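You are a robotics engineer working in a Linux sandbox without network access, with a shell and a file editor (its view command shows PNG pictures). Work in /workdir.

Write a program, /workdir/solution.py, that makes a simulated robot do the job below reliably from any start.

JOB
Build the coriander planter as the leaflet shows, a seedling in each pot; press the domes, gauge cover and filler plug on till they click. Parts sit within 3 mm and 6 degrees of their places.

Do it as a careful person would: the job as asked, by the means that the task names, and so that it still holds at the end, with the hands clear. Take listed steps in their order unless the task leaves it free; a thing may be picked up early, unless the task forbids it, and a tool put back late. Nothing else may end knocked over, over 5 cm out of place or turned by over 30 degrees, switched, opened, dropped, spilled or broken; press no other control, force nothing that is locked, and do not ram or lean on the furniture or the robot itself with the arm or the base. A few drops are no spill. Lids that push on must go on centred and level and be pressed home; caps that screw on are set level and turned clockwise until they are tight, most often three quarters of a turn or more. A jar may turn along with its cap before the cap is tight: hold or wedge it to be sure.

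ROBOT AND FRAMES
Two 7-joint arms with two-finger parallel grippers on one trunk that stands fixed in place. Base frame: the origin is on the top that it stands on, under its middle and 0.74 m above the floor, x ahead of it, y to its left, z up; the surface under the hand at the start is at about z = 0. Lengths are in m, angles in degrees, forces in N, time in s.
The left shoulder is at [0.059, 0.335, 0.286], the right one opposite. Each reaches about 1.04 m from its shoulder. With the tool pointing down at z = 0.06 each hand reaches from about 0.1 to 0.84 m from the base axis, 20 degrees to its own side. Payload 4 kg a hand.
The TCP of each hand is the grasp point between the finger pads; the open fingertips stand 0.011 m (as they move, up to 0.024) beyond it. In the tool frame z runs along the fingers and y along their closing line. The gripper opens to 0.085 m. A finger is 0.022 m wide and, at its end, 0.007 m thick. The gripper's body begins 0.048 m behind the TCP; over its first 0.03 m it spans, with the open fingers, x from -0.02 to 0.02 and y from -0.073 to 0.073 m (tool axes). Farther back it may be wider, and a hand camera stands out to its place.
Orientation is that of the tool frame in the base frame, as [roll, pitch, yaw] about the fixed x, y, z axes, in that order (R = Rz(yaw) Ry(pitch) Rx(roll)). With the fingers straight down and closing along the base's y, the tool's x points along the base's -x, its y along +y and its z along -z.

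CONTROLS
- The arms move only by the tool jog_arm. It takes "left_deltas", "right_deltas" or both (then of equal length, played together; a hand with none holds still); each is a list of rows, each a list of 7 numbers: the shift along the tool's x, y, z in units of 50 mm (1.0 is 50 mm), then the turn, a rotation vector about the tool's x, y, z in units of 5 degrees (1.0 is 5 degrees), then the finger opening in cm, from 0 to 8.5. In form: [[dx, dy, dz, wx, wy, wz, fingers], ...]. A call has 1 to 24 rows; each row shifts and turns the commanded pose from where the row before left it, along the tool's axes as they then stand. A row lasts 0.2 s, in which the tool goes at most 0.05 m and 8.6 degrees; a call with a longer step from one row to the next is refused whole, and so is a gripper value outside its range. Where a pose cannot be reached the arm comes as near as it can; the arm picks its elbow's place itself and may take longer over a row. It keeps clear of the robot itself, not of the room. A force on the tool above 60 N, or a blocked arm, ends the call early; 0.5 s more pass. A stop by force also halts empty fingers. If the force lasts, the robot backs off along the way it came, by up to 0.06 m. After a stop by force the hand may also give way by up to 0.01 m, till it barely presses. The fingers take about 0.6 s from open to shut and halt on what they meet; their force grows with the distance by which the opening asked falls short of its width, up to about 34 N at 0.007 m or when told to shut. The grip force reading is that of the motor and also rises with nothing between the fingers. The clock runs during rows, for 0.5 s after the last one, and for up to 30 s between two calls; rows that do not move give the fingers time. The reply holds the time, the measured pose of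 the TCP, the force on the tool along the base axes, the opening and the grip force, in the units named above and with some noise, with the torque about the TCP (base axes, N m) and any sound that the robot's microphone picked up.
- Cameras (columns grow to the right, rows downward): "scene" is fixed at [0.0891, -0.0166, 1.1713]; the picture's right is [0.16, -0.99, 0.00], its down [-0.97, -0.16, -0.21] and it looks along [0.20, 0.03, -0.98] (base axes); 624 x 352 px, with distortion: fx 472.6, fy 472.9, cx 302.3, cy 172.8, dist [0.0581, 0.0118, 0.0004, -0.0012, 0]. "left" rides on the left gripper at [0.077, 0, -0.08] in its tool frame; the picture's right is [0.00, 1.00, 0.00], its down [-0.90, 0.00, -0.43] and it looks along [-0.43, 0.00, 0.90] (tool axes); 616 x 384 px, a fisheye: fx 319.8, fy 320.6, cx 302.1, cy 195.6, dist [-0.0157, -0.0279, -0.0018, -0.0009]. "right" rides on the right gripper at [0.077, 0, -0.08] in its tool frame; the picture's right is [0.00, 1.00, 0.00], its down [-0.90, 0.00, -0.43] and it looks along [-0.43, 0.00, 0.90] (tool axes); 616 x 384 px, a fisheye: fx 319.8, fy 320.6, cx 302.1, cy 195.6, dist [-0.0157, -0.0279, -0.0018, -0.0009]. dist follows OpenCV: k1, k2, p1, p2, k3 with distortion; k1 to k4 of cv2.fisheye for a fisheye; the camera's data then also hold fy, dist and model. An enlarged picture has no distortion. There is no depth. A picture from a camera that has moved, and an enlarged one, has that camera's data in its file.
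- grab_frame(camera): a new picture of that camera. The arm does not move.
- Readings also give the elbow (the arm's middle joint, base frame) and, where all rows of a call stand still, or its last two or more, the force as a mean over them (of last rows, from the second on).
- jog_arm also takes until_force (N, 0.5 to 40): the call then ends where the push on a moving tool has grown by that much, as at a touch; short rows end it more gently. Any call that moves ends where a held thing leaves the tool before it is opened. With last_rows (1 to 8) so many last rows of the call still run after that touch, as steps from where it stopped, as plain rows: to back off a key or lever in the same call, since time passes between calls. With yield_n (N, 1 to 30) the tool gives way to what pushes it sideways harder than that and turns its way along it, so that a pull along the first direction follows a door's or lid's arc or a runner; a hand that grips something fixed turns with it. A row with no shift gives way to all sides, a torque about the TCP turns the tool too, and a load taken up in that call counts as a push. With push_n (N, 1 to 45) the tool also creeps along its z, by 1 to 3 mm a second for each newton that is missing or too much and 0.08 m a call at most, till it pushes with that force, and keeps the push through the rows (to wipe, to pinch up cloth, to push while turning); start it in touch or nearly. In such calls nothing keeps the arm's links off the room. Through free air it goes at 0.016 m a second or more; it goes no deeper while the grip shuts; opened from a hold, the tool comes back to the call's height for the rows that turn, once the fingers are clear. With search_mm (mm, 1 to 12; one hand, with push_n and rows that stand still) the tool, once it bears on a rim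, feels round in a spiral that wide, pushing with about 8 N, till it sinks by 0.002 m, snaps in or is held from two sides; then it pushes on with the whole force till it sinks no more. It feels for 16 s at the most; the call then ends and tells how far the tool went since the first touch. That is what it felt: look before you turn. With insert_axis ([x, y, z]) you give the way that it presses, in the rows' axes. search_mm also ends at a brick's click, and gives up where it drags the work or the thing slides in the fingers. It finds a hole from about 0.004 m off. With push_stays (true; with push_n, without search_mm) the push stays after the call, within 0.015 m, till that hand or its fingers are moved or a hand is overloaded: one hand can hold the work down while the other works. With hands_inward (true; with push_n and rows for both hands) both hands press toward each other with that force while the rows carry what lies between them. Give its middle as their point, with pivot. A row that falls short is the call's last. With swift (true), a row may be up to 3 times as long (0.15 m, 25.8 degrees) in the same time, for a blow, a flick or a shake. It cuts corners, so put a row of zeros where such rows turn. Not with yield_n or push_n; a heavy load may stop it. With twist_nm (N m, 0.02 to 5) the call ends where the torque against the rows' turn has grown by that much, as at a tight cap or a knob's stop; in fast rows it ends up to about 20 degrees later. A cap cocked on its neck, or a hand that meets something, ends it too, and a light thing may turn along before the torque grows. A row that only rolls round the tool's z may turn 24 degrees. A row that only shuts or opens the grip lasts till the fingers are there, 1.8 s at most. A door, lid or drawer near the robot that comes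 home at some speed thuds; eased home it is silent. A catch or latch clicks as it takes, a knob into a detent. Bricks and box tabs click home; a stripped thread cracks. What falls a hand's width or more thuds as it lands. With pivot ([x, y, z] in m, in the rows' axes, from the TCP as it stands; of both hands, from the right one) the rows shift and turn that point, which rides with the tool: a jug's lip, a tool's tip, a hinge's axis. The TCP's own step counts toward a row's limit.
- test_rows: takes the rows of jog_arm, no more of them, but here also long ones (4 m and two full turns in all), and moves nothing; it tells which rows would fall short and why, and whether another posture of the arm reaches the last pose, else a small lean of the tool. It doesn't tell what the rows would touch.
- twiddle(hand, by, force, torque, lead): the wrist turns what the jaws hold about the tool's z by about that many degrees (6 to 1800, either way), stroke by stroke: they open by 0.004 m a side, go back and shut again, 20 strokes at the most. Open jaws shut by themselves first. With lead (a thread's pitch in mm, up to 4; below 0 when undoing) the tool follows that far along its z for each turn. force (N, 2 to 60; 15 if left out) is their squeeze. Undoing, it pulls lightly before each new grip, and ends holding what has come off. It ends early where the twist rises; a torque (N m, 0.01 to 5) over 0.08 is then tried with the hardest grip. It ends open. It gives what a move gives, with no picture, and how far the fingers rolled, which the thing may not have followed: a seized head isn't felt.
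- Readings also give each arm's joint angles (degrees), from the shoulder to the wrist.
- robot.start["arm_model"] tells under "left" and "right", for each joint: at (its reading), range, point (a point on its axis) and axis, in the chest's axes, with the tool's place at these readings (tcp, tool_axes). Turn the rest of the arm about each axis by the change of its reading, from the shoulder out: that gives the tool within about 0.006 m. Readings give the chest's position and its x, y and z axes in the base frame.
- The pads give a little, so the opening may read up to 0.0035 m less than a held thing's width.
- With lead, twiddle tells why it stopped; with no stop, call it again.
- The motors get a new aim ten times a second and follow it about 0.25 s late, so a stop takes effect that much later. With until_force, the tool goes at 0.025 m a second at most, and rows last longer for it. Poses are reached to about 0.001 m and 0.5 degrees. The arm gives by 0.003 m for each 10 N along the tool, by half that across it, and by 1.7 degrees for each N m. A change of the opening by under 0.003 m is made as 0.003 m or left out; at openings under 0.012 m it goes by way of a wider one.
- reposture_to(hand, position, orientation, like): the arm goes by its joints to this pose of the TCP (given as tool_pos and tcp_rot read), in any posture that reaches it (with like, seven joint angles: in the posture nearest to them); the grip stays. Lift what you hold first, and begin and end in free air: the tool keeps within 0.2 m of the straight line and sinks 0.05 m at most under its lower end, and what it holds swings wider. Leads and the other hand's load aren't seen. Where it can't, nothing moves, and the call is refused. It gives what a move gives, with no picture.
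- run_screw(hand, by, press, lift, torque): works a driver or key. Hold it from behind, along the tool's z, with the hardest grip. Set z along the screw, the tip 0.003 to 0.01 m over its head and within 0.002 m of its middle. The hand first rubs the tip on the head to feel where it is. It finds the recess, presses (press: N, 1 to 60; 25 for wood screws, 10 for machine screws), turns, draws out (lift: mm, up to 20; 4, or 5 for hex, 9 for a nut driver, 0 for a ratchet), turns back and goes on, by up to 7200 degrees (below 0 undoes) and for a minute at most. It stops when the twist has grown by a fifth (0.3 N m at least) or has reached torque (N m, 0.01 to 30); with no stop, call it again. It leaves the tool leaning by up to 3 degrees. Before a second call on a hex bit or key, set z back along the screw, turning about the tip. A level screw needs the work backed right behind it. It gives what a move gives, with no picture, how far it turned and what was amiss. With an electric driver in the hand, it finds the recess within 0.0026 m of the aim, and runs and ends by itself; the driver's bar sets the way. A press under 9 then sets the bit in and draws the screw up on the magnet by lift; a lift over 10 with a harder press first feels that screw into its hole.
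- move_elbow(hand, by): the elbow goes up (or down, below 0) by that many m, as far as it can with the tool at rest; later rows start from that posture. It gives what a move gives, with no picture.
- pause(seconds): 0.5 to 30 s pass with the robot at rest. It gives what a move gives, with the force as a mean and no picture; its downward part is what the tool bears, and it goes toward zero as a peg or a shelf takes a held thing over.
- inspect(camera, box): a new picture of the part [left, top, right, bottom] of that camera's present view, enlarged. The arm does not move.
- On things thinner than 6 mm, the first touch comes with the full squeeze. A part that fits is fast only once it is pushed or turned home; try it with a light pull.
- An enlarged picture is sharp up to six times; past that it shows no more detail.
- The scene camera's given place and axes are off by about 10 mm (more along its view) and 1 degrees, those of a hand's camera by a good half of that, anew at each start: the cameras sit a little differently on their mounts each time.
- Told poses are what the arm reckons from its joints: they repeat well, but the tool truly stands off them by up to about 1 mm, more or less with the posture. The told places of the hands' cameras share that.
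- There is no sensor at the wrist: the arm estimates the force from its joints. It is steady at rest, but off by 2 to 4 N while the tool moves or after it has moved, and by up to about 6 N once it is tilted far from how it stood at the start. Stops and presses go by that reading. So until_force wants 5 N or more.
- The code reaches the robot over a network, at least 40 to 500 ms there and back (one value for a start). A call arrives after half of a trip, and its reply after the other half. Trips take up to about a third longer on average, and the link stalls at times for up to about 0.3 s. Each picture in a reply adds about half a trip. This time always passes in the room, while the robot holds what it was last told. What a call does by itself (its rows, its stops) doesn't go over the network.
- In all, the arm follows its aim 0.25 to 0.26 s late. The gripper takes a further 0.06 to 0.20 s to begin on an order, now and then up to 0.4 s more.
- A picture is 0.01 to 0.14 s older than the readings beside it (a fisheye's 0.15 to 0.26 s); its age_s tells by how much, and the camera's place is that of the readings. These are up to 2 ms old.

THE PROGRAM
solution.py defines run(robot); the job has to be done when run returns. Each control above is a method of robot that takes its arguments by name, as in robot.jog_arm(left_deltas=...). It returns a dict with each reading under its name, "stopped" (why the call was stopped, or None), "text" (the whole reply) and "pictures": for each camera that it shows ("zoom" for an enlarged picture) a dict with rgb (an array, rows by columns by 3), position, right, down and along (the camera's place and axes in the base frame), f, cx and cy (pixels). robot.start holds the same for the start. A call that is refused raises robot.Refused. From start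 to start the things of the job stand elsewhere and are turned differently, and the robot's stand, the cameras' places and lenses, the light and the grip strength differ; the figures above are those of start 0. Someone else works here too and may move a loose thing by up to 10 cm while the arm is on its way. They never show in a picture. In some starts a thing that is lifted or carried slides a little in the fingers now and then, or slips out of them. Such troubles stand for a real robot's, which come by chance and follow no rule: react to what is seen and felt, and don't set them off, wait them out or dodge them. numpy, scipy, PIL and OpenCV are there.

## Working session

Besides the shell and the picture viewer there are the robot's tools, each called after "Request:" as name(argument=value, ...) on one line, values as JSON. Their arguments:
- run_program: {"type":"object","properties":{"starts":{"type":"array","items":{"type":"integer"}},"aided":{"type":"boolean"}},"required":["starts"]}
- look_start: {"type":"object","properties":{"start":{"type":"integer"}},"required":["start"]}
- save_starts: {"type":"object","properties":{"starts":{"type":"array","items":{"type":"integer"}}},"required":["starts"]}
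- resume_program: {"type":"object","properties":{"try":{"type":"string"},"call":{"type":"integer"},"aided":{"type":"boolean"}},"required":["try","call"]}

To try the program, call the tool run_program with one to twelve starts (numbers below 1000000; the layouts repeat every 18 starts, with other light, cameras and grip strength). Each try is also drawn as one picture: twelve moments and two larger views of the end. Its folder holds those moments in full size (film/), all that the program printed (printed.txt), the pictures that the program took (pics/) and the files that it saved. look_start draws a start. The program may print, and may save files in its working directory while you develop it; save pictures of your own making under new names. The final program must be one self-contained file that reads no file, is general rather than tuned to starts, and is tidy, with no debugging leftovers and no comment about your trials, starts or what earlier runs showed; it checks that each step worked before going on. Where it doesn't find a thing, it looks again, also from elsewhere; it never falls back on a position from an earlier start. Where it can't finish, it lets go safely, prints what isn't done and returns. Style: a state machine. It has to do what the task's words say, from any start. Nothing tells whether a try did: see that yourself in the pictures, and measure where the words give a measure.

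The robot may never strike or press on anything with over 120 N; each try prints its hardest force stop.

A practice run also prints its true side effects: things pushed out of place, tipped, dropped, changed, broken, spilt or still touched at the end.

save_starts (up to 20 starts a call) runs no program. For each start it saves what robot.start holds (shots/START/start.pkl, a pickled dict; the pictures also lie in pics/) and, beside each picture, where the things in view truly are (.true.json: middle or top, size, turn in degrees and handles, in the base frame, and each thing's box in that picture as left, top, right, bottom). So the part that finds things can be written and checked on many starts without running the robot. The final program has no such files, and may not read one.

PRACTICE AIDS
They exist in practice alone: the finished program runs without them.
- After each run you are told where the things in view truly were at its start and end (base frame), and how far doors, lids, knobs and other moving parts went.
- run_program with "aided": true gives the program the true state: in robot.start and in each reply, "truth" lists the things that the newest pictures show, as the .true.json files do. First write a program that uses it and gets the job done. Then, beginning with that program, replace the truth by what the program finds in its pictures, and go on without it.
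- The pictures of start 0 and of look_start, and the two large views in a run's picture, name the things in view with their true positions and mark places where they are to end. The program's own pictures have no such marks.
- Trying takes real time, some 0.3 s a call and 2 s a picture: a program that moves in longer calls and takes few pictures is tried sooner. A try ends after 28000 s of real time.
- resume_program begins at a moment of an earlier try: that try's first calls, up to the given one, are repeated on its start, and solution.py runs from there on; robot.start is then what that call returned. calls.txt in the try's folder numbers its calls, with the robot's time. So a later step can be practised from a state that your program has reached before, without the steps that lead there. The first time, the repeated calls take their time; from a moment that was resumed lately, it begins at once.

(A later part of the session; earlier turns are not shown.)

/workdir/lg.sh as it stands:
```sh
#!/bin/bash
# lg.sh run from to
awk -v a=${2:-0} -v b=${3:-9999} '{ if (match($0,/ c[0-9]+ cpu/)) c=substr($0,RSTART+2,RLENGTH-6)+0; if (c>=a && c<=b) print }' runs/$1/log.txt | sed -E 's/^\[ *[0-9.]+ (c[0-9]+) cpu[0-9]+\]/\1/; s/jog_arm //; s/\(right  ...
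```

```bash
cd /workdir && grep -c "leant" runs/02[12]*/log.txt | grep -v ":0"; W=260 ./lg.sh 022_start100 686 712; echo; W=260 ./lg.sh 022_start74 96 112
```

```text
runs/022_start100/log.txt:5
runs/022_start74/log.txt:2
runs/022_start77/log.txt:5
runs/022_start88/log.txt:4
c686 elbow off [-20.2, -2.0, 2.1] room 49.7 [-41.9, 7.1, 44.3, 133.5, -47.2, 50.5, 152.3]
c687 REACH right dome@[307, -606, 27] ax[0.98, -0.19, -0.01] b0.71
c688 GRASP right 
c689 aim dome@[308, -606, 26] ax[0.98, -0.19, -0.0] b0.71 all 0.77 close 0.73/1.1 
c692 {'until_force': 9} [321.7, -606.8, 32.8] F [0.9, 1.2, 4.7] gap 0.069 
c693 shut 50.3 24.4
c694 held dome@[308, -606, 26] ax[0.98, -0.19, -0.0] b0.71 gap 50.3 w 53.0 open 69.0 cost 5.0 tilt 31 slant 63 foot [-42.8, 0.0, 31.3] ax [ 0.891 -0. -0.454]
c694 RESET right 
c696 reposture_to {'hand': 'right'} [392.0, -263.1, 250.0] F [1.2, -1.7, 3.6] gap 0.0499 
c697 elbow off [-10.5, -17.7, -9.8] room -2.0 [126.0, -57.1, 146.3, 110.8, -23.9, 60.8, 143.6]
c698 in hand foot [-42.4, -0.1, 30.4] ax [ 0.89 0.002 -0.455] b0.68 
c699 {'until_force': 7} [392.8, -265.4, 73.4] F [1.3, 0.0, 4.8] gap 0.0499 the right upper arm leant on something, up to 42 N
c700 {'until_force': 5} [393.7, -265.2, 67.6] F [2.2, -2.8, 4.3] gap 0.0499 the right upper arm leant on something, up to 88 N | stopped in row 11 : the arm was blocked (upper arm on something outside)
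c700 let go [393.0, -258.8, 15.8] rel seat [169.2, 154.2, -74.5] clicked
c701 {} [393.8, -265.4, 67.3] F [2.4, -2.5, 4.0] gap 0.0624 the right upper arm leant on something, up to 31 N
c702 {} [392.7, -268.1, 73.4] F [-0.6, -0.7, 3.1] gap 0.0624 the right upper arm leant on something, up to 57 N | stopped in row 3 : the arm was blocked (upper arm on something outside)
c702 elbow off [32.0, 15.6, -12.2] room -11.7 [127.2, -61.9, 147.7, 109.0, -21.1, 57.7, 145.1]
c702 SETBACK reset the right arm stopped on its way (stopped in row 3 : the arm was blocked (upper arm on something outside); the commanded pose is now the measured one)
c702 RECOVER right 
c704 {} [396.5, -289.3, 89.5] F [0.2, -0.4, 1.9] gap 0.0745 the right upper arm leant on something, up to 56 N | stopped in row 4 : the arm was blocked
c704 CHOOSE right 
c704 APPROACH right dome@[390, -255, 50] ax[0.0, -0.0, 1.0] b1.00
c708 REACH right dome@[392, -260, 49] ax[0.0, -0.0, 1.0] b0.95
c709 GRASP right 
c710 aim dome@[392, -260, 49] ax[-0.0, 0.0, 1.0] b0.95 all 0.93 close 0.87/1.2 

c98 {'until_force': 9} [295.3, -374.2, 48.4] F [1.8, -1.4, 1.5] gap 0.028 
c99 shut 11.9 40.6
c100 held wick@[292, -371, 30] ax[0.0, 0.0, 1.0] b0.87 gap 11.9 w 12.0 open 28.0 cost 4.9 tilt 20 slant 20 foot [-8.2, -0.0, 36.1] ax [ 0.342 0. -0.94 ]
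c100 RESET right 
c102 in hand foot [-12.8, -0.4, 40.3] ax [ 0.476 0.002 -0.879] b0.69 90 1 3 3 7
c103 {'until_force': 7} [506.8, -454.8, 49.8] F [0.3, 0.5, 1.4] gap 0.0119 
c104 {'until_force': 5} [506.0, -455.0, 37.3] F [-0.5, 0.4, 1.9] gap 0.0119 
c104 let go [509.5, -448.2, -4.3] rel seat [407.2, 267.8, -22.3] 
c106 {} [492.9, -469.6, 80.1] F [-0.1, 0.6, 0.8] gap 0.0231 the right forearm leant on something, up to 45 N | stopped in row 5 : the arm was blocked
c106 elbow off [10.3, -5.7, -9.3] room -14.3 [-43.0, 40.3, -9.5, 104.9, -32.9, 43.6, 122.1]
c106 SETBACK reset the right arm stopped on its way (stopped in row 5 : the arm was blocked; the commanded pose is now the measured one)
c106 RECOVER right 
c108 {} [482.6, -461.4, 98.7] F [0.3, 0.5, 0.2] gap 0.0353 the right forearm leant on something, up to 47 N | stopped in row 4 : the arm was blocked (forearm on something outside)
c108 CHOOSE right 
c108 APPROACH right wick@[510, -448, 18] ax[0.0, 0.0, 1.0] b1.00
c112 REACH right wick@[510, -447, 18] ax[0.0, -0.0, 1.0] b0.95
```

```bash
cd /workdir && W=420 ./lg.sh 022_start77 605 632; echo; grep -n "leant" runs/022_start88/log.txt | head -2 | cut -c1-100; cat src/b_kin.py
```

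```text
c605 elbow off [-3.7, 22.1, -4.3] room 42.9 [21.2, 51.9, 16.7, 74.6, -9.2, 88.2, 9.6]
c605 GRASP right 
c606 aim dome@[438, -249, 39] ax[-0.97, -0.22, 0.11] b0.62 all 0.57 close 0.50/1.1 REPLAN
c606 REACH right dome@[438, -249, 39] ax[-0.97, -0.22, 0.11] b0.62
c608 GRASP right 
c609 aim dome@[438, -249, 39] ax[-0.97, -0.24, 0.09] b0.62 all 0.53 close 0.37/1.1 
c612 {'until_force': 9} [425.4, -259.1, 51.6] F [-1.8, -0.2, 0.7] gap 0.0688 
c613 shut 52.4 31.4
c614 held dome@[438, -249, 39] ax[-0.97, -0.24, 0.09] b0.62 gap 52.4 w 53.0 open 69.0 cost 5.5 tilt 36 slant 63 foot [-40.7, 0.0, 35.4] ax [ 0.891 0. -0.454]
c614 RESET right 
c615 REFUSED reposture_to it found no way there; nothing moved {'position': [0.506, -0.442, 0.263], 'orientation': [-144.714, -21.76, -71.407], 'like': [87.809, -7.566, 103.247, 129.828, 9.762, 8.141, -55.314]} [[-47.0, -2.2, -19.3, 55.5, -3.2, 66.8, 62.0], [20.4, 25.0, 50.6, 131.8, -69.6, 61.2, -94.5]]
c616 reposture_to {'hand': 'right'} [406.5, -382.4, 193.7] F [-0.2, 0.2, 1.0] gap 0.0524 
c616 REFUSED reposture_to it found no way there; nothing moved {'position': [0.506, -0.442, 0.263], 'orientation': [-144.714, -21.76, -71.407], 'like': [87.809, -7.566, 103.247, 129.828, 9.762, 8.141, -55.314]} [[-47.0, -2.2, -19.3, 55.5, -3.2, 66.8, 62.0], [52.4, 8.1, 74.9, 130.8, -29.1, 34.3, -75.7]]
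c617 reposture_to {'hand': 'right'} [448.8, -430.6, 232.3] F [-1.1, -0.6, -0.5] gap 0.0524 
c618 reposture_to {'hand': 'right'} [506.1, -441.9, 263.2] F [-0.5, -0.6, 0.0] gap 0.0524 
c619 reposture_to {'hand': 'right'} [591.9, -310.3, 258.2] F [0.9, 0.5, 0.3] gap 0.0524 the right upper arm leant on something, up to 59 N | stopped : the arm was blocked (upper arm on something outside)
c619 SETBACK reset the right arm took another posture than planned
c619 RECOVER right 
c620 {} [591.0, -309.1, 271.2] F [0.7, 0.6, -1.1] gap 0.0524 the right upper arm leant on something, up to 60 N | stopped in row 1 : the arm was blocked (upper arm on something outside)
c620 RESET right 
c621 {} [448.4, 15.3, 114.6] F [-1.4, -0.4, 0.3] gap 0.0524 the right upper arm leant on something, up to 8 N
c621 elbow off [4.1, -19.4, -14.5] room 60.3 [159.3, -58.6, 138.5, 126.7, 68.9, -29.8, 11.2]
c622 in hand foot [-48.4, 0.3, 35.8] ax [ 0.945 0. -0.328] b0.44 22 28 16 23 22
c623 {'until_force': 7} [446.4, 8.5, 78.0] F [-2.1, -1.2, 0.2] gap 0.0524 
c624 {'until_force': 5} [446.5, 8.3, 69.7] F [-2.5, 0.1, 2.2] gap 0.0524 stopped in row 12 : touch
c624 let go [449.8, 26.1, 12.3] rel seat [115.5, 160.5, -77.4] 
c626 {} [429.2, -28.9, 88.3] F [-0.2, -0.4, 0.5] gap 0.0632 the right upper arm leant on something, up to 60 N | stopped in row 6 : the arm was blocked (upper arm on something outside)
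c626 elbow off [21.1, 39.6, 5.5] room -10.3 [150.1, -69.6, 142.4, 128.3, 82.1, -36.3, 16.1]
c626 SETBACK reset the right arm stopped on its way (stopped in row 6 : the arm was blocked (upper arm on something outside); the commanded pose is now the measured one)
c626 RECOVER right 
c628 {} [415.8, -42.2, 96.5] F [-0.2, -1.0, 1.1] gap 0.0751 the right upper arm leant on something, up to 63 N | stopped in row 4 : the arm was blocked (upper arm on something outside)
c628 CHOOSE right 
c629 APPROACH left dome@[450, 26, 50] ax[0.0, 0.0, 1.0] b1.00

608:[1325.5 c657 cpu348]     jog_arm {'until_force': 5} [451.6, -60.9, 64.5] F [-2.3, -0.3, -1.3] ga
610:[1329.7 c659 cpu348]     jog_arm {} [447.3, -65.3, 71.8] F [-3.0, -0.3, -2.5] gap 0.0641 the rig

# ---------------------------------------------------------------- kinematics

def zyz(R):
    """Both sets of z-y-z angles of a stack of rotations, in degrees: shape (..., 2, 3)."""
    a = np.degrees(np.arctan2(R[..., 1, 2], R[..., 0, 2]))
    b = np.degrees(np.arccos(np.clip(R[..., 2, 2], -1, 1)))
    c = np.degrees(np.arctan2(R[..., 2, 1], -R[..., 2, 0]))
    return np.stack([np.stack([a, b, c], -1), np.stack([a + 180, -b, c + 180], -1)], -2)


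class Chain:
    """One arm's joints, from the model that the robot tells."""

    def __init__(self, start, hand):
        model = start["arm_model"][hand]
        chest = Pose(np.array(start["chest position"]), np.array(start["chest axes"]).T)
        self.limits = np.array(model["range"])
        self.axes = unit(np.array(model["axis"]) @ chest.R.T)
        self.points = chest.apply(model["point"])
        self.tool = chest @ Pose(np.array(model["tcp"]), Rotation.from_matrix(np.array(model["tool_axes"]).T).as_matrix())
        p, R, axes, points = self.forward(-np.array(model["at"]))
        self.tool, self.axes, self.points = Pose(p, R), axes, points
        self.signs = np.sign(axes[:, 1] + axes[:, 2])
        self.shoulder = np.array([*points[0, :2], points[1, 2]])
        self.upper, self.fore, self.hand = np.diff([points[1, 2], points[3, 2], points[5, 2], p[2]])

    def forward(self, q):
        """TCP, tool axes, joint axes and joint points for one posture or a stack of them."""
        q = np.asarray(q, float)
        R = np.broadcast_to(np.eye(3), q.shape[:-1] + (3, 3))
        t = np.zeros(q.shape[:-1] + (3,))
        axes, points = [], []
        for i, (axis, point) in enumerate(zip(self.axes, self.points)):
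            axes.append(R @ axis)
            points.append(R @ point + t)
            R = R @ turn(axis, q[..., i])
            t = points[-1] - R @ point
        return R @ self.tool.p + t, R @ self.tool.R, np.stack(axes, -2), np.stack(points, -2)

    def pose(self, q):
        return Pose(*self.forward(q)[:2])

    def margin(self, q):
        """Degrees left to the nearest joint limit or to a straight elbow; the elbow's bend is foreseen well and may come closer."""
        left = np.minimum(q - self.limits[:, 0], self.limits[:, 1] - q) * (1, 1, 1, 3, 1, 1, 1)
        return np.minimum(left.min(-1), q[..., 3] - 10)

    def settle(self, q, p, R, rounds=3):
        """The nearest postures that reach the poses, as the arm itself would take them, and how far they miss."""
        q = np.array(q, float)
        for _ in range(rounds):
            at, axes_at, axes, points = self.forward(q)
            D = R @ np.swapaxes(axes_at, -1, -2)
            w = 0.5 * np.stack([D[..., 2, 1] - D[..., 1, 2], D[..., 0, 2] - D[..., 2, 0], D[..., 1, 0] - D[..., 0, 1]], -1)
            miss = np.concatenate([p - at, w], -1)
            J = np.concatenate([np.cross(axes, at[..., None, :] - points), axes], -1)
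            step = J @ np.linalg.solve(np.swapaxes(J, -1, -2) @ J + 1e-5 * np.eye(6), miss[..., None])
            q += np.clip(np.degrees(step[..., 0]), -25, 25)
        return q, np.linalg.norm(miss * [1, 1, 1, 0.2, 0.2, 0.2], axis=-1)

    def follow(self, q, poses):
        """Postures along a line of poses from one posture or a stack, and whether each follows it smoothly."""
        q = np.array(q, float)
        path, good = [], np.ones(q.shape[:-1], bool)
        for pose in poses:
            new, miss = self.settle(q, pose.p, pose.R)
            good &= (miss < 0.001) & (np.abs(new - q).max(-1) < 22)
            path.append(new)
            q = new
        return np.stack(path, -2), good

    def postures(self, p, R, swivels=np.arange(-90, 91, 15.0)):
        """Rough postures for a stack of poses, shape (poses, choices, 7); NaN where out of reach."""
        line = p - self.hand * R[..., 2] - self.shoulder
        d = np.linalg.norm(line, axis=-1)[:, None, None]
        n = unit(line)[:, None]
        along = (self.upper ** 2 - self.fore ** 2 + d ** 2) / (2 * d)
        off = np.sqrt(np.maximum(self.upper ** 2 - along ** 2, 1e-9))
        up = unit(UP - n * n[..., 2:] + 1e-6)
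        s = np.radians(swivels)[:, None]
        upper = unit(along * n + off * (np.cos(s) * up + np.sin(s) * np.cross(n, up)))
        fore = unit(line[:, None] - self.upper * upper)
        hinge = unit(np.cross(upper, fore))
        q = np.zeros((len(p), len(swivels), 2, 2, 7))
        q[..., :3] = zyz(np.stack([np.cross(hinge, upper), hinge, upper], -1))[:, :, :, None]
        q[..., 3] = np.degrees(np.arccos(np.clip((upper * fore).sum(-1), -1, 1)))[:, :, None, None]
        q[..., 4:] = zyz(np.stack([np.cross(hinge, fore), hinge, fore], -2) @ (R @ self.tool.R.T)[:, None])[:, :, None]
        q = (q * self.signs + 180) % 360 - 180
        q[np.abs(along[:, 0, 0]) >= self.upper] = np.nan
        return q.reshape(len(p), -1, 7)
```

```bash
cd /workdir && grep -E "^ *(61[4-9]|62[0-1])\b" runs/022_start77/calls.txt | cut -c1-420; ls runs/022_start77 | head -20; cat rp.py; cat fake.py
```

```text
614 1397.2 s jog_arm
615 1401.2 s jog_arm
616 1404.6 s reposture_to
617 1407.0 s reposture_to
618 1409.0 s reposture_to
619 1412.9 s reposture_to
620 1414.2 s jog_arm
621 1418.2 s jog_arm
calls.txt
film
film.png
log.txt
o043_look.jpg
o053_hand.jpg
o055_hand.jpg
o060_check.jpg
o064_check.jpg
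o068_look.jpg
o078_hand.jpg
o080_hand.jpg
o085_check.jpg
o089_look.jpg
o101_hand.jpg
o109_look.jpg
o119_hand.jpg
o121_hand.jpg
o126_check.jpg
o130_look.jpg
"""Restores a job on the kinematic robot from a snap of a run."""
import pickle, numpy as np, S, fake
from S import *
KINDS={k.name:k for k in list(LYING)+[DECK]}
def restore(run, call):
    n=int(run.split('start')[1]); start=pickle.load(open(f'runs/{run}/start.pkl','rb')); robot=fake.Fake(start); j=Job(robot)
    m=[m for m in pickle.load(open(f'runs/{run}/views.pkl','rb')) if m['call']<=call][-1]; d=m['scene']
    j.scene.board=Thing(BOARD,Pose(*d['board']))
    j.scene.leaflet=Thing(LEAFLET,Pose(*d['leaflet']) if 'leaflet' in d else Pose(*d['board'])@Pose(np.array([0.195,0.005,0]),np.eye(3)))
    for s,f in zip(j.scene.seats,d['fitted']): s.part=f and Thing(s.kind,Pose(*f))
    j.scene.loose=[Thing(KINDS[k],Pose(p,R),b) for k,p,R,b in d['loose']]
    for a in j.arms: robot.q[a.hand]=np.array(m['q'][a.hand]); a.correction=d['cor'][a.hand]
    robot.gap[m['hand']]=m['gap']
    for a in j.arms: a.read(robot.reply())
    j.arm=j.arms[HANDS.index(m['hand'])]; j.seat=j.scene.seats[m['seat']]
    return j,robot,m
"""Kinematic stand-in for the robot."""
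import pickle, numpy as np
from S import *
class Fake:
    class Refused(Exception): pass
    def __init__(s, start):
        s.start = pickle.load(open(f'/workdir/shots/{start}/start.pkl','rb')) if isinstance(start,int) else start
        s.ch = {h: Chain(s.start,h) for h in HANDS}; s.q = {h: np.array(s.start[h+'_joint angles']) for h in HANDS}
        s.gap = {h: 0.085 for h in HANDS}; s.t = 0; s.n = 0; s.nrep = 0
    def reply(s):
        r = dict(stopped=None, text='', time_s=round(s.t,1))
        for h in HANDS:
            P = s.ch[h].pose(s.q[h])
            r.update({h+'_joint angles': s.q[h].round(1), h+'_tool_pos': P.p, h+'_tcp_rot': Rotation.from_matrix(P.R).as_euler('xyz',degrees=True), h+'_finger_gap': s.gap[h], h+'_contact_force':[0,0,0]})
        return r
    def jog_arm(s, left_deltas=None, right_deltas=None, **kw):
        h = 'left' if left_deltas else 'right'; rows = left_deltas or right_deltas
        P = s.ch[h].pose(s.q[h]); assert len(rows) <= 24
        for r in rows:
            r = np.array(r); assert np.linalg.norm(r[:3]) <= 1 and np.linalg.norm(r[3:6])*5 <= 8.6, r
            P = P.nudged([*(r[:3]*0.05), *np.radians(r[3:6]*5)]); s.q[h] = s.ch[h].settle(s.q[h], P.p, P.R)[0]; s.gap[h] = r[6]/100
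        s.t += 0.2*len(rows)+0.7; s.n += 1
        return s.reply()
    def reposture_to(s, hand, position, orientation, like):
        s.t += max(3, np.abs(s.q[hand]-like).max()/20); s.q[hand] = np.array(like); s.nrep += 1
        return s.reply()
    def inspect(s, camera, box): return dict(pictures=dict(zoom={}))
    def test_rows(s, **kw): return dict(text='every row is in reach')
```

```bash
cd /workdir && W=300 ./lg.sh 022_start88 645 665; echo; W=250 ./lg.sh 022_start100 286 292;  W=250 ./lg.sh 022_start78 100 109
```

```text
c645 REACH right dome@[563, -236, 31] ax[0.58, -0.8, -0.14] b0.80
c646 GRASP right 
c647 aim dome@[562, -237, 31] ax[0.58, -0.81, -0.13] b0.80 all 0.69 close 0.58/1.2 
c650 {'until_force': 9} [569.4, -250.2, 37.0] F [-2.3, -0.8, -0.4] gap 0.0689 
c651 shut 52.4 30.4
c652 held dome@[562, -237, 31] ax[0.58, -0.81, -0.13] b0.80 gap 52.4 w 53.0 open 69.0 cost 5.3 tilt 37 slant 63 foot [-42.8, 0.0, 31.3] ax [ 0.891 0. -0.454]
c652 RESET right 
c654 elbow off [-3.5, -65.1, -42.9] room -21.8 [-29.5, 63.5, -46.2, 107.2, -36.7, 38.2, 132.2]
c655 in hand foot [-41.6, 0.2, 32.1] ax [ 0.89 -0. -0.456] b0.73 
c656 {'until_force': 7} [451.6, -60.7, 70.7] F [-2.4, -0.7, -1.9] gap 0.0524 
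c657 {'until_force': 5} [451.6, -60.9, 64.5] F [-2.3, -0.3, -1.3] gap 0.0524 the right upper arm leant on something, up to 9 N | stopped in row 12 : touch
c657 let go [450.4, -51.4, 12.8] rel seat [63.2, 161.0, -77.1] clicked
c659 {} [447.3, -65.3, 71.8] F [-3.0, -0.3, -2.5] gap 0.0641 the right upper arm leant on something, up to 53 N | stopped in row 3 : the arm was blocked (upper arm on something outside)
c659 elbow off [32.0, 23.8, -31.4] room -28.3 [-29.2, 69.2, -44.4, 105.6, -33.5, 37.3, 134.5]
c659 SETBACK reset the right arm stopped on its way (stopped in row 3 : the arm was blocked (upper arm on something outside); the commanded pose is now the measured one)
c659 RECOVER right 
c661 {} [440.9, -68.3, 77.1] F [-3.1, 0.0, -2.5] gap 0.0759 the right upper arm leant on something, up to 62 N | stopped in row 3 : the arm was blocked (upper arm on something outside)
c661 CHOOSE right 
c661 APPROACH right dome@[450, -51, 50] ax[0.0, -0.0, 1.0] b1.00
c662 {} [455.7, -113.3, 209.8] F [-2.0, 0.0, -0.3] gap 0.0848 the right upper arm leant on something, up to 12 N
c665 REACH right dome@[448, -53, 49] ax[0.0, 0.0, 1.0] b0.84

c286 APPROACH right gauge cover@[304, -409, 25] ax[-0.11, -0.99, 0.02] b0.87
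c290 elbow off [27.5, -293.7, -109.8] room -0.6 [109.2, -44.8, 81.9, 117.2, 36.0, 86.0, 105.0]
c291 REACH right gauge cover@[304, -409, 26] ax[-0.12, -0.99, 0.05] b0.80
c100 in hand foot [8.5, 0.5, 40.3] ax [-0.33 -0.004 -0.944] b0.93 
c101 {'until_force': 7} [214.7, -573.1, 48.6] F [-0.8, 0.6, 1.1] gap 0.012 
c102 {'until_force': 5} [215.5, -573.5, 39.9] F [-1.9, 1.1, 0.4] gap 0.012 stopped in row 12 : touch
c102 let go [210.2, -573.7, -0.9] rel seat [482.5, -82.2, -18.9] 
c104 CHOOSE right 
c104 APPROACH right wick@[210, -574, 18] ax[-0.0, 0.0, 1.0] b1.00
c107 elbow off [-161.1, -64.9, -103.8] room 34.6 [19.7, -45.6, 77.7, 130.7, 25.3, 55.6, 95.0]
c108 REACH right wick@[211, -573, 18] ax[-0.0, 0.0, 1.0] b0.92
```

```bash
cd /workdir && grep -n "SETBACK" runs/022_start78/log.txt | head -5 | cut -c1-150; c=$(grep "does not click" runs/022_start78/log.txt | grep SETBACK | sed -E 's/.* c([0-9]+) cpu.*/\1/'); W=230 ./lg.sh 022_start78 $((c-48)) $((c+12))
```

```text
152:[ 505.9 c179 cpu214] SETBACK grasp the fingers missed the deck
580:[1569.1 c631 cpu359] SETBACK grasp the right hand lost its part
698:[1858.8 c750 cpu390] SETBACK press the dome does not click
704:[1876.5 c760 cpu392] SETBACK reset the spot for the dome is not free
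710:[1896.2 c770 cpu395] SETBACK reset the spot for the dome is not free
c702 reposture_to {'hand': 'right'} [448.5, -226.2, 249.5] F [-3.0, 1.3, 3.3] gap 0.0496 
c704 in hand foot [-39.7, 0.1, 38.2] ax [ 0.82 -0.005 -0.572] b0.62 60 62 26 24 24
c705 {'until_force': 7} [448.5, -225.5, 75.2] F [-2.2, -0.1, 2.7] gap 0.0496 
c706 {'until_force': 5} [447.9, -224.5, 65.9] F [-3.0, -0.2, 3.5] gap 0.0496 stopped in row 13 : touch
c706 let go [449.4, -233.2, 11.5] rel seat [143.2, 158.4, -78.3] clicked
c708 CHOOSE right 
c708 APPROACH right dome@[450, -234, 50] ax[-0.0, 0.0, 1.0] b1.00
c712 REACH right dome@[449, -233, 49] ax[-0.0, 0.0, 1.0] b0.90
c713 GRASP right 
c714 aim dome@[449, -233, 49] ax[-0.0, -0.0, 1.0] b0.90 all 0.94 close 0.88/1.2 
c717 {'until_force': 9} [448.7, -232.8, 74.9] F [-0.9, -1.0, 2.5] gap 0.0692 
c718 shut 48.7 44.1
c719 held dome@[449, -233, 49] ax[-0.0, -0.0, 1.0] b0.90 gap 48.7 w 53.0 open 69.0 cost 0.0 tilt 0 slant 0 foot [-0.0, -0.0, 64.5] ax [ 0. -0. -1.]
c719 CARRY right 
c721 seat [291.2, -90.0, 89.8] yaw -89.99 b0.83
c722 in hand foot [0.3, -0.3, 64.6] ax [-0.003 0.002 -1. ] b0.58 58 53 50 21 26
c723 {'until_force': 8} [291.7, -89.5, 225.7] F [-1.7, -0.4, 2.8] gap 0.0487 
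c723 INSERT right 
c724 {'until_force': 7} [290.9, -89.5, 175.2] F [-0.4, -0.6, 2.4] gap 0.0487 
c725 seat [290.8, -90.0, 89.7] yaw -90.02 b0.82
c725 in hand foot [0.5, 0.2, 64.4] ax [-0.01 -0.003 -1. ] b0.70 
c726 {'until_force': 7} [291.0, -90.3, 168.6] F [-0.9, -0.8, 1.7] gap 0.0487 
c727 {'until_force': 6} [290.4, -90.4, 165.4] F [-1.4, -0.9, 3.2] gap 0.0487 stopped in row 5 : touch
c728 {'push_n': 12, 'search_mm': 4} [293.3, -92.2, 158.0] F [-1.1, 0.2, 3.3] gap 0.0487 the right tool went since the first touch: [0.0028, -0.002, -0.0073] | heard: snap | stopped in row 5 : it sank and bears again, or is held fr
c728 AGAIN does not go in 3.9
c729 {} [293.8, -92.2, 174.6] F [-0.9, -0.6, 1.0] gap 0.0487 
c729 INSERT right 
c730 seat [290.9, -89.8, 89.7] yaw -90.02 b0.86
c730 in hand foot [1.4, 0.2, 64.5] ax [ 0.003 -0.003 -1. ] b0.56 54 61 54 21 25
c731 {'until_force': 7} [290.6, -88.7, 168.8] F [-0.4, -2.1, 2.5] gap 0.0487 
c732 {'until_force': 6} [290.9, -88.6, 157.8] F [-1.3, -1.7, 2.8] gap 0.0487 stopped in row 11 : touch
c732 PRESS right 
c733 {'push_n': 28} [291.4, -88.3, 157.5] F [-3.4, -6.8, 26.6] gap 0.0487 
c734 {} [291.2, -88.5, 157.6] F [-1.5, -2.7, 10.5] gap 0.0487 
c735 {} [290.8, -88.4, 157.8] F [-1.0, -1.5, 2.7] gap 0.0487 
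c736 {'push_n': 40} [291.3, -88.1, 157.5] F [-4.2, -8.6, 38.8] gap 0.0493 
c737 {} [291.2, -88.2, 157.6] F [-0.6, -3.9, 14.0] gap 0.0487 
c738 {} [291.0, -88.2, 157.7] F [0.1, -2.5, 6.7] gap 0.0487 
c739 {} [291.0, -88.2, 157.7] F [-0.6, -1.3, 3.3] gap 0.0487 
c739 AGAIN does not click 3.6
c740 {} [290.6, -88.7, 175.8] F [-0.7, -1.5, 0.1] gap 0.0487 
c740 INSERT right 
c741 seat [290.8, -89.0, 89.7] yaw -90.02 b0.83
c741 in hand foot [1.1, 0.7, 65.4] ax [ 0.004 -0.006 -1. ] b0.59 59 60 16 25 27
c742 {'until_force': 7} [290.5, -87.4, 168.5] F [-1.7, -2.3, 1.8] gap 0.0487 
c743 {'until_force': 6} [291.0, -88.1, 157.5] F [-1.7, -2.3, 3.1] gap 0.0487 stopped in row 11 : touch
c743 PRESS right 
c744 {'push_n': 28} [291.4, -87.8, 157.3] F [-4.8, -7.7, 27.3] gap 0.0493 
c745 {} [291.4, -88.0, 157.5] F [-1.3, -3.1, 7.1] gap 0.0487 
c746 {} [291.3, -87.9, 157.5] F [-1.0, -2.5, 4.4] gap 0.0487 
c747 {'push_n': 40} [291.6, -87.5, 157.4] F [-5.6, -10.0, 41.0] gap 0.0493 
c748 {} [291.9, -87.8, 157.6] F [-1.7, -3.7, 13.9] gap 0.0487 
c749 {} [291.8, -87.7, 157.7] F [-1.1, -2.0, 6.3] gap 0.0487 
c750 {} [290.4, -87.6, 158.2] F [-1.1, -0.1, 1.4] gap 0.0487 
c750 AGAIN does not click 3.1
c750 SETBACK press the dome does not click
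c750 RECOVER right 
c751 RESET right 
c753 in hand foot [0.9, 0.1, 68.0] ax [ 0.003 -0.002 -1. ] b0.65 62 65 25 30 27
c754 {'until_force': 7} [449.8, -92.8, 118.8] F [-2.0, -1.7, 2.7] gap 0.0487 stopped in row 4 : touch
c755 {'until_force': 5} [450.0, -92.7, 118.8] F [-2.0, -1.5, 2.9] gap 0.0487 stopped in row 4 : touch
c760 SETBACK reset the spot for the dome is not free
c760 RECOVER right 
c761 RESET right 
```

```bash
cd /workdir && for r in 78 77 74 84 83; do c=$(grep "SETBACK grasp the fingers missed" runs/022_start$r/log.txt | head -1 | sed -E 's/.* c([0-9]+) cpu.*/\1/'); echo "== $r"; W=170 ./lg.sh 022_start$r $((c-7)) $((c+14)) | grep -v "GRASP\|CHOOSE\|RECOVER\|CARRY"; done
```

```text
== 78
c173 REACH right deck@[455, -84, 28] ax[-0.0, 0.0, 1.0] b0.95
c175 aim deck@[455, -85, 27] ax[-0.0, 0.0, 1.0] b0.95 all 0.91 close 0.86/0.9 
c178 {'until_force': 9} [499.0, -84.8, 51.0] F [-0.5, 0.5, 2.3] gap 0.0255 
c179 shut 0.0 36.5
c179 SETBACK grasp the fingers missed the deck
c181 APPROACH right deck@[455, -85, 27] ax[-0.0, 0.0, 1.0] b0.95
c189 REACH right deck@[410, -58, 27] ax[0.0, -0.0, 1.0] b0.95
c191 aim deck@[410, -58, 27] ax[0.0, 0.0, 1.0] b0.95 all 0.92 close 0.89/0.9 
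== 77
c401 REACH left pot@[275, 369, 37] ax[-0.0, 0.0, 1.0] b0.92
c403 aim pot@[274, 369, 38] ax[-0.0, 0.0, 1.0] b0.92 all 0.71 close 0.24/0.7 
c406 {'until_force': 9} [276.9, 370.3, 58.3] F [1.6, 1.2, 1.7] gap 0.072 
c407 shut 0.0 24.1
c407 SETBACK grasp the fingers missed the pot
c409 APPROACH left pot@[274, 369, 38] ax[-0.0, 0.0, 1.0] b0.92
c414 APPROACH right pot@[224, 289, 37] ax[-0.0, -0.0, 1.0] b0.89
c418 REACH right pot@[225, 288, 37] ax[-0.0, 0.0, 1.0] b0.93
c420 aim pot@[224, 288, 37] ax[-0.0, 0.0, 1.0] b0.93 all 0.91 close 0.84/0.8 
== 74
c366 REACH left pot@[350, 225, 37] ax[-0.0, 0.0, 1.0] b0.94
c368 aim pot@[350, 225, 37] ax[0.0, 0.0, 1.0] b0.94 all 0.76 close 0.76/0.8 
c371 {'until_force': 9} [350.1, 226.3, 74.7] F [2.6, -0.8, 1.7] gap 0.0633 
c372 shut 0.0 32.7
c372 SETBACK grasp the fingers missed the pot
c374 APPROACH left pot@[350, 225, 37] ax[0.0, 0.0, 1.0] b0.94
c378 APPROACH left pot@[407, 167, 37] ax[0.0, 0.0, 1.0] b0.69
c382 REACH left pot@[406, 167, 37] ax[-0.0, 0.0, 1.0] b0.94
c384 aim pot@[406, 168, 37] ax[-0.0, 0.0, 1.0] b0.94 all 0.78 close 0.71/0.8 
== 84
c197 REACH left filler plug@[294, -272, 24] ax[-0.0, 0.0, 1.0] b0.60
c199 aim filler plug@[292, -270, 25] ax[0.0, -0.0, 1.0] b0.60 all 0.54 close 0.87/0.7 
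c202 {'until_force': 9} [291.0, -269.5, 48.2] F [-0.5, -1.3, 2.0] gap 0.0453 
c203 shut 0.0 25.1
c203 SETBACK grasp the fingers missed the filler plug
c205 APPROACH left filler plug@[292, -270, 25] ax[0.0, -0.0, 1.0] b0.60
c210 APPROACH right filler plug@[300, -181, 24] ax[0.0, -0.0, 1.0] b0.80
c214 REACH right filler plug@[300, -181, 24] ax[-0.0, -0.0, 1.0] b0.53
c216 reposture_to {'hand': 'right'} [270.8, -184.7, 225.7] F [-0.2, 0.7, 1.6] gap 0.0852 
c217 reposture_to {'hand': 'right'} [300.5, -180.7, 249.6] F [-2.9, 1.8, 1.9] gap 0.0852 
== 83
c610 REACH right dome@[450, -115, 49] ax[0.0, -0.0, 1.0] b0.79
c612 aim dome@[450, -115, 49] ax[0.0, 0.0, 1.0] b0.79 all 0.81 close 0.87/1.2 
c615 {'until_force': 9} [450.4, -114.4, 75.4] F [2.3, 1.8, 1.1] gap 0.0692 
c616 shut 0.0 31.5
c616 SETBACK grasp the fingers missed the dome
c618 APPROACH right dome@[450, -115, 49] ax[0.0, 0.0, 1.0] b0.79
c622 APPROACH right dome@[432, -20, 49] ax[0.0, -0.0, 1.0] b0.74
c626 REACH right dome@[432, -19, 49] ax[0.0, 0.0, 1.0] b0.76
c628 aim dome@[432, -19, 49] ax[-0.0, 0.0, 1.0] b0.76 all 0.80 close 0.87/1.2 
```

```bash
cd /workdir && c=$(grep "SETBACK" runs/022_start85/log.txt | head -1 | sed -E 's/.* c([0-9]+) cpu.*/\1/'); W=200 ./lg.sh 022_start85 $((c-14)) $((c+30)); grep -n "APPROACH.*dome\|END" runs/022_start85/log.txt | cut -c1-140; head -32 runs/022_start85/log.txt | grep dome
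```

```text
c413 check seedling [0.1, -0.9, -0.5] tilt 1.0 b0.45/0.4 ok
c413 CHOOSE left 
c413 APPROACH left seedling@[179, 302, 28] ax[-0.0, 0.0, 1.0] b0.80
c417 REACH left seedling@[178, 301, 28] ax[0.0, 0.0, 1.0] b0.85
c418 GRASP left 
c419 aim seedling@[178, 302, 27] ax[-0.0, 0.0, 1.0] b0.85 all 0.87 close 0.91/1.0 
c422 {'until_force': 9} [185.0, 302.3, 55.5] F [0.3, 1.1, -1.0] gap 0.0516 
c423 shut 32.8 38.8
c424 held seedling@[178, 302, 27] ax[-0.0, 0.0, 1.0] b0.85 gap 32.8 w 35.4 open 51.4 cost 4.0 tilt 35 slant 35 foot [27.0, 0.0, 50.7] ax [-0.574 -0. -0.819]
c424 RESET left 
c426 in hand foot [27.7, -0.4, 49.9] ax [-0.574 0.004 -0.819] b0.76 
c427 {'until_force': 7} [294.0, 140.6, 92.3] F [-1.2, 0.0, 0.9] gap 0.0 stopped in row 6 : the held thing left the tool
c427 SETBACK reset the left hand lost its part
c427 RECOVER left 
c433 CHOOSE left 
c433 APPROACH left seedling@[348, 176, 26] ax[0.73, 0.67, 0.1] b0.78
c437 REACH left seedling@[347, 176, 26] ax[0.73, 0.68, 0.09] b0.90
c438 GRASP left 
c439 aim seedling@[347, 176, 27] ax[0.73, 0.68, 0.09] b0.90 all 0.83 close 0.77/1.2 
c442 {'until_force': 9} [368.5, 190.5, 44.6] F [-0.3, 1.3, -0.6] gap 0.0512 
c443 shut 33.2 38.0
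c444 held seedling@[347, 176, 27] ax[0.73, 0.68, 0.09] b0.90 gap 33.2 w 35.4 open 51.4 cost 4.5 tilt 42 slant 45 foot [28.2, 0.0, 50.5] ax [-0.707 -0. -0.707]
c444 RESET left 
c446 in hand foot [28.4, 1.0, 51.0] ax [-0.699 -0.004 -0.715] b0.94 
c447 {'until_force': 7} [462.3, 123.2, 75.5] F [-0.4, -1.9, 0.0] gap 0.0332 
c448 {'until_force': 5} [463.6, 122.4, 66.5] F [0.1, -0.5, 1.5] gap 0.0332 stopped in row 12 : touch
c448 let go [470.7, 136.3, 10.2] rel seat [-211.6, 181.8, -43.4] 
c450 CHOOSE left 
c450 APPROACH left seedling@[470, 137, 40] ax[-0.0, -0.0, 1.0] b1.00
c454 REACH left seedling@[471, 135, 40] ax[-0.0, -0.0, 1.0] b0.83
c455 GRASP left 
c456 aim seedling@[471, 134, 40] ax[-0.0, 0.0, 1.0] b0.83 all 0.85 close 0.85/0.9 
524:[1257.5 c569 cpu315] APPROACH right dome@[321, -404, 38] ax[-0.25, -0.97, -0.01] b0.70
539:[1307.1 c589 cpu324] APPROACH right dome@[450, -263, 50] ax[-0.0, 0.0, 1.0] b1.00
577:[1394.3 c622 cpu329] APPROACH right dome@[503, -538, 38] ax[-0.06, 1.0, -0.01] b0.86
590:[1432.8 c639 cpu336] APPROACH right dome@[450, -143, 50] ax[-0.0, 0.0, 1.0] b1.00
618:[1494.6 c665 cpu342] APPROACH right dome@[464, -397, 38] ax[-1.0, 0.1, -0.01] b0.94
632:[1534.4 c682 cpu346] APPROACH right dome@[450, -263, 50] ax[0.0, -0.0, 1.0] b1.00
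693:[1649.5 c738 cpu362] APPROACH right dome@[497, -536, 38] ax[0.99, 0.0, -0.11] b0.53
701:[1681.2 c750 cpu367] APPROACH left dome@[97, -124, 28] ax[-0.32, -0.94, -0.12] b0.54
705:[1708.6 c759 cpu371] APPROACH right dome@[321, -535, 38] ax[-1.0, -0.0, -0.05] b0.44
727:[1762.2 c784 cpu379] APPROACH left dome@[151, 125, 28] ax[0.02, -1.0, 0.03] b0.52
750:[1866.4 c829 cpu397] APPROACH left dome@[490, 258, 39] ax[1.0, 0.01, -0.04] b0.43
757:[1907.6 c845 cpu407] APPROACH left dome@[96, -127, 26] ax[-0.33, -0.94, -0.0] b0.43
770:[1949.4 c862 cpu412] APPROACH left dome@[290, 137, 38] ax[0.94, 0.34, -0.01] b1.00
797:[2069.9 c915 cpu435] APPROACH right dome@[570, -383, 26] ax[-1.0, 0.03, -0.06] b0.42
810:[2120.7 c940 cpu445] END setbacks 1
  dome@[502, -539, 37] ax[-0.06, 1.0, -0.01] b0.87
  dome@[463, -398, 38] ax[-0.99, 0.1, -0.03] b0.80
  dome@[320, -404, 40] ax[-0.24, -0.97, 0.02] b0.79
```

```bash
cd /workdir && export OMP_NUM_THREADS=1; W=170 ./lg.sh 022_start85 738 872 | grep -v "SEARCH\|CHOOSE"; cat t45.py; ls runs/022_start85/o8[4-6]*
```

```text
c738 APPROACH right dome@[497, -536, 38] ax[0.99, 0.0, -0.11] b0.53
c744 reposture_to {'hand': 'right'} [301.5, -159.0, 233.2] F [0.8, -1.9, -1.2] gap 0.0852 
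c745 reposture_to {'hand': 'right'} [45.4, -207.8, 249.8] F [0.3, -0.9, 0.3] gap 0.0852 
c750 APPROACH left dome@[97, -124, 28] ax[-0.32, -0.94, -0.12] b0.54
c759 APPROACH right dome@[321, -535, 38] ax[-1.0, -0.0, -0.05] b0.44
c784 APPROACH left dome@[151, 125, 28] ax[0.02, -1.0, 0.03] b0.52
c797 elbow off [86.2, -68.9, -79.6] room 300.0 [26.8, 47.0, -106.0, 124.8, 35.9, 81.7, 99.5]
c804 reposture_to {'hand': 'left'} [199.8, 212.5, 193.3] F [-2.1, 0.1, -0.9] gap 0.0852 
c805 reposture_to {'hand': 'left'} [133.4, 246.8, 250.2] F [-1.1, 1.9, -0.2] gap 0.0852 
c829 APPROACH left dome@[490, 258, 39] ax[1.0, 0.01, -0.04] b0.43
c839 reposture_to {'hand': 'right'} [55.2, -57.7, 249.9] F [0.9, -0.5, -1.6] gap 0.0852 
c843 reposture_to {'hand': 'right'} [398.8, -33.9, 434.5] F [1.0, -0.8, -2.7] gap 0.0852 
c844 reposture_to {'hand': 'right'} [552.5, -417.5, 740.1] F [0.3, -1.1, -0.2] gap 0.0852 
c845 APPROACH left dome@[96, -127, 26] ax[-0.33, -0.94, -0.0] b0.43
c849 REACH left dome@[96, -127, 26] ax[-0.33, -0.94, -0.0] b0.58
c850 GRASP left 
c851 aim dome@[96, -127, 27] ax[-0.34, -0.94, -0.01] b0.58 all 0.60 close 0.54/1.2 
c854 {'until_force': 9} [92.7, -135.8, 36.3] F [-0.9, -1.4, -0.6] gap 0.0692 
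c855 shut 51.6 36.4
c856 held dome@[96, -127, 27] ax[-0.34, -0.94, -0.01] b0.58 gap 51.6 w 53.0 open 69.0 cost 8.0 tilt 1 slant 90 foot [-48.0, 0.0, 9.5] ax [ 1. 0. -0.]
c856 RESET left 
c858 in hand foot [-46.9, 0.1, 11.0] ax [ 1. -0.004 0.005] b0.52 35 48 34 30 11
c859 {'until_force': 7} [298.9, 139.3, 57.9] F [-1.9, -2.6, -2.4] gap 0.0516 
c860 {'until_force': 5} [298.5, 140.3, 49.2] F [-1.7, -0.8, -1.6] gap 0.0516 stopped in row 12 : touch
c860 let go [254.4, 124.0, 38.5] rel seat [-330.9, -34.7, -50.8] 
c862 APPROACH left dome@[290, 137, 38] ax[0.94, 0.34, -0.01] b1.00
c863 elbow off [-20.0, -23.5, -11.6] room 300.0 [108.4, 24.1, 75.5, 114.1, -10.3, 60.5, -57.0]
c870 reposture_to {'hand': 'right'} [231.3, -80.7, 292.0] F [0.4, 1.1, -0.6] gap 0.0852 
"""crops round a point for a range of calls"""
from ld import *
import sys
run,a,b=sys.argv[1],int(sys.argv[2]),int(sys.argv[3]); P=np.array([float(x) for x in sys.argv[4].split(',')])*MM
job,arms,views=load_run(run)
ims=[]
for v in views:
    if a<=v.meta['call']<=b:
        arms[v.meta['hand']].correction=v.meta['cor']
        if not v.frames(P): continue
        u,w=v.project(P).astype(int); r=int(0.04*v.f/np.linalg.norm(P-v.camera.p))
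        im=np.pad(v.rgb[:,:,::-1],((r,r),(r,r),(0,0)))[w:w+2*r,u:u+2*r]
        im=cv2.resize(np.clip(im*1.3,0,255).astype(np.uint8),(400,400),interpolation=cv2.INTER_CUBIC); cv2.putText(im,str(v.meta['call']),(5,25),0,0.8,(0,255,255),2); ims.append(im)
mont(ims,'tmp/a.jpg',4,400)
runs/022_start85/o841_look.jpg
runs/022_start85/o849_look.jpg
runs/022_start85/o858_hand.jpg
runs/022_start85/o867_look.jpg
```

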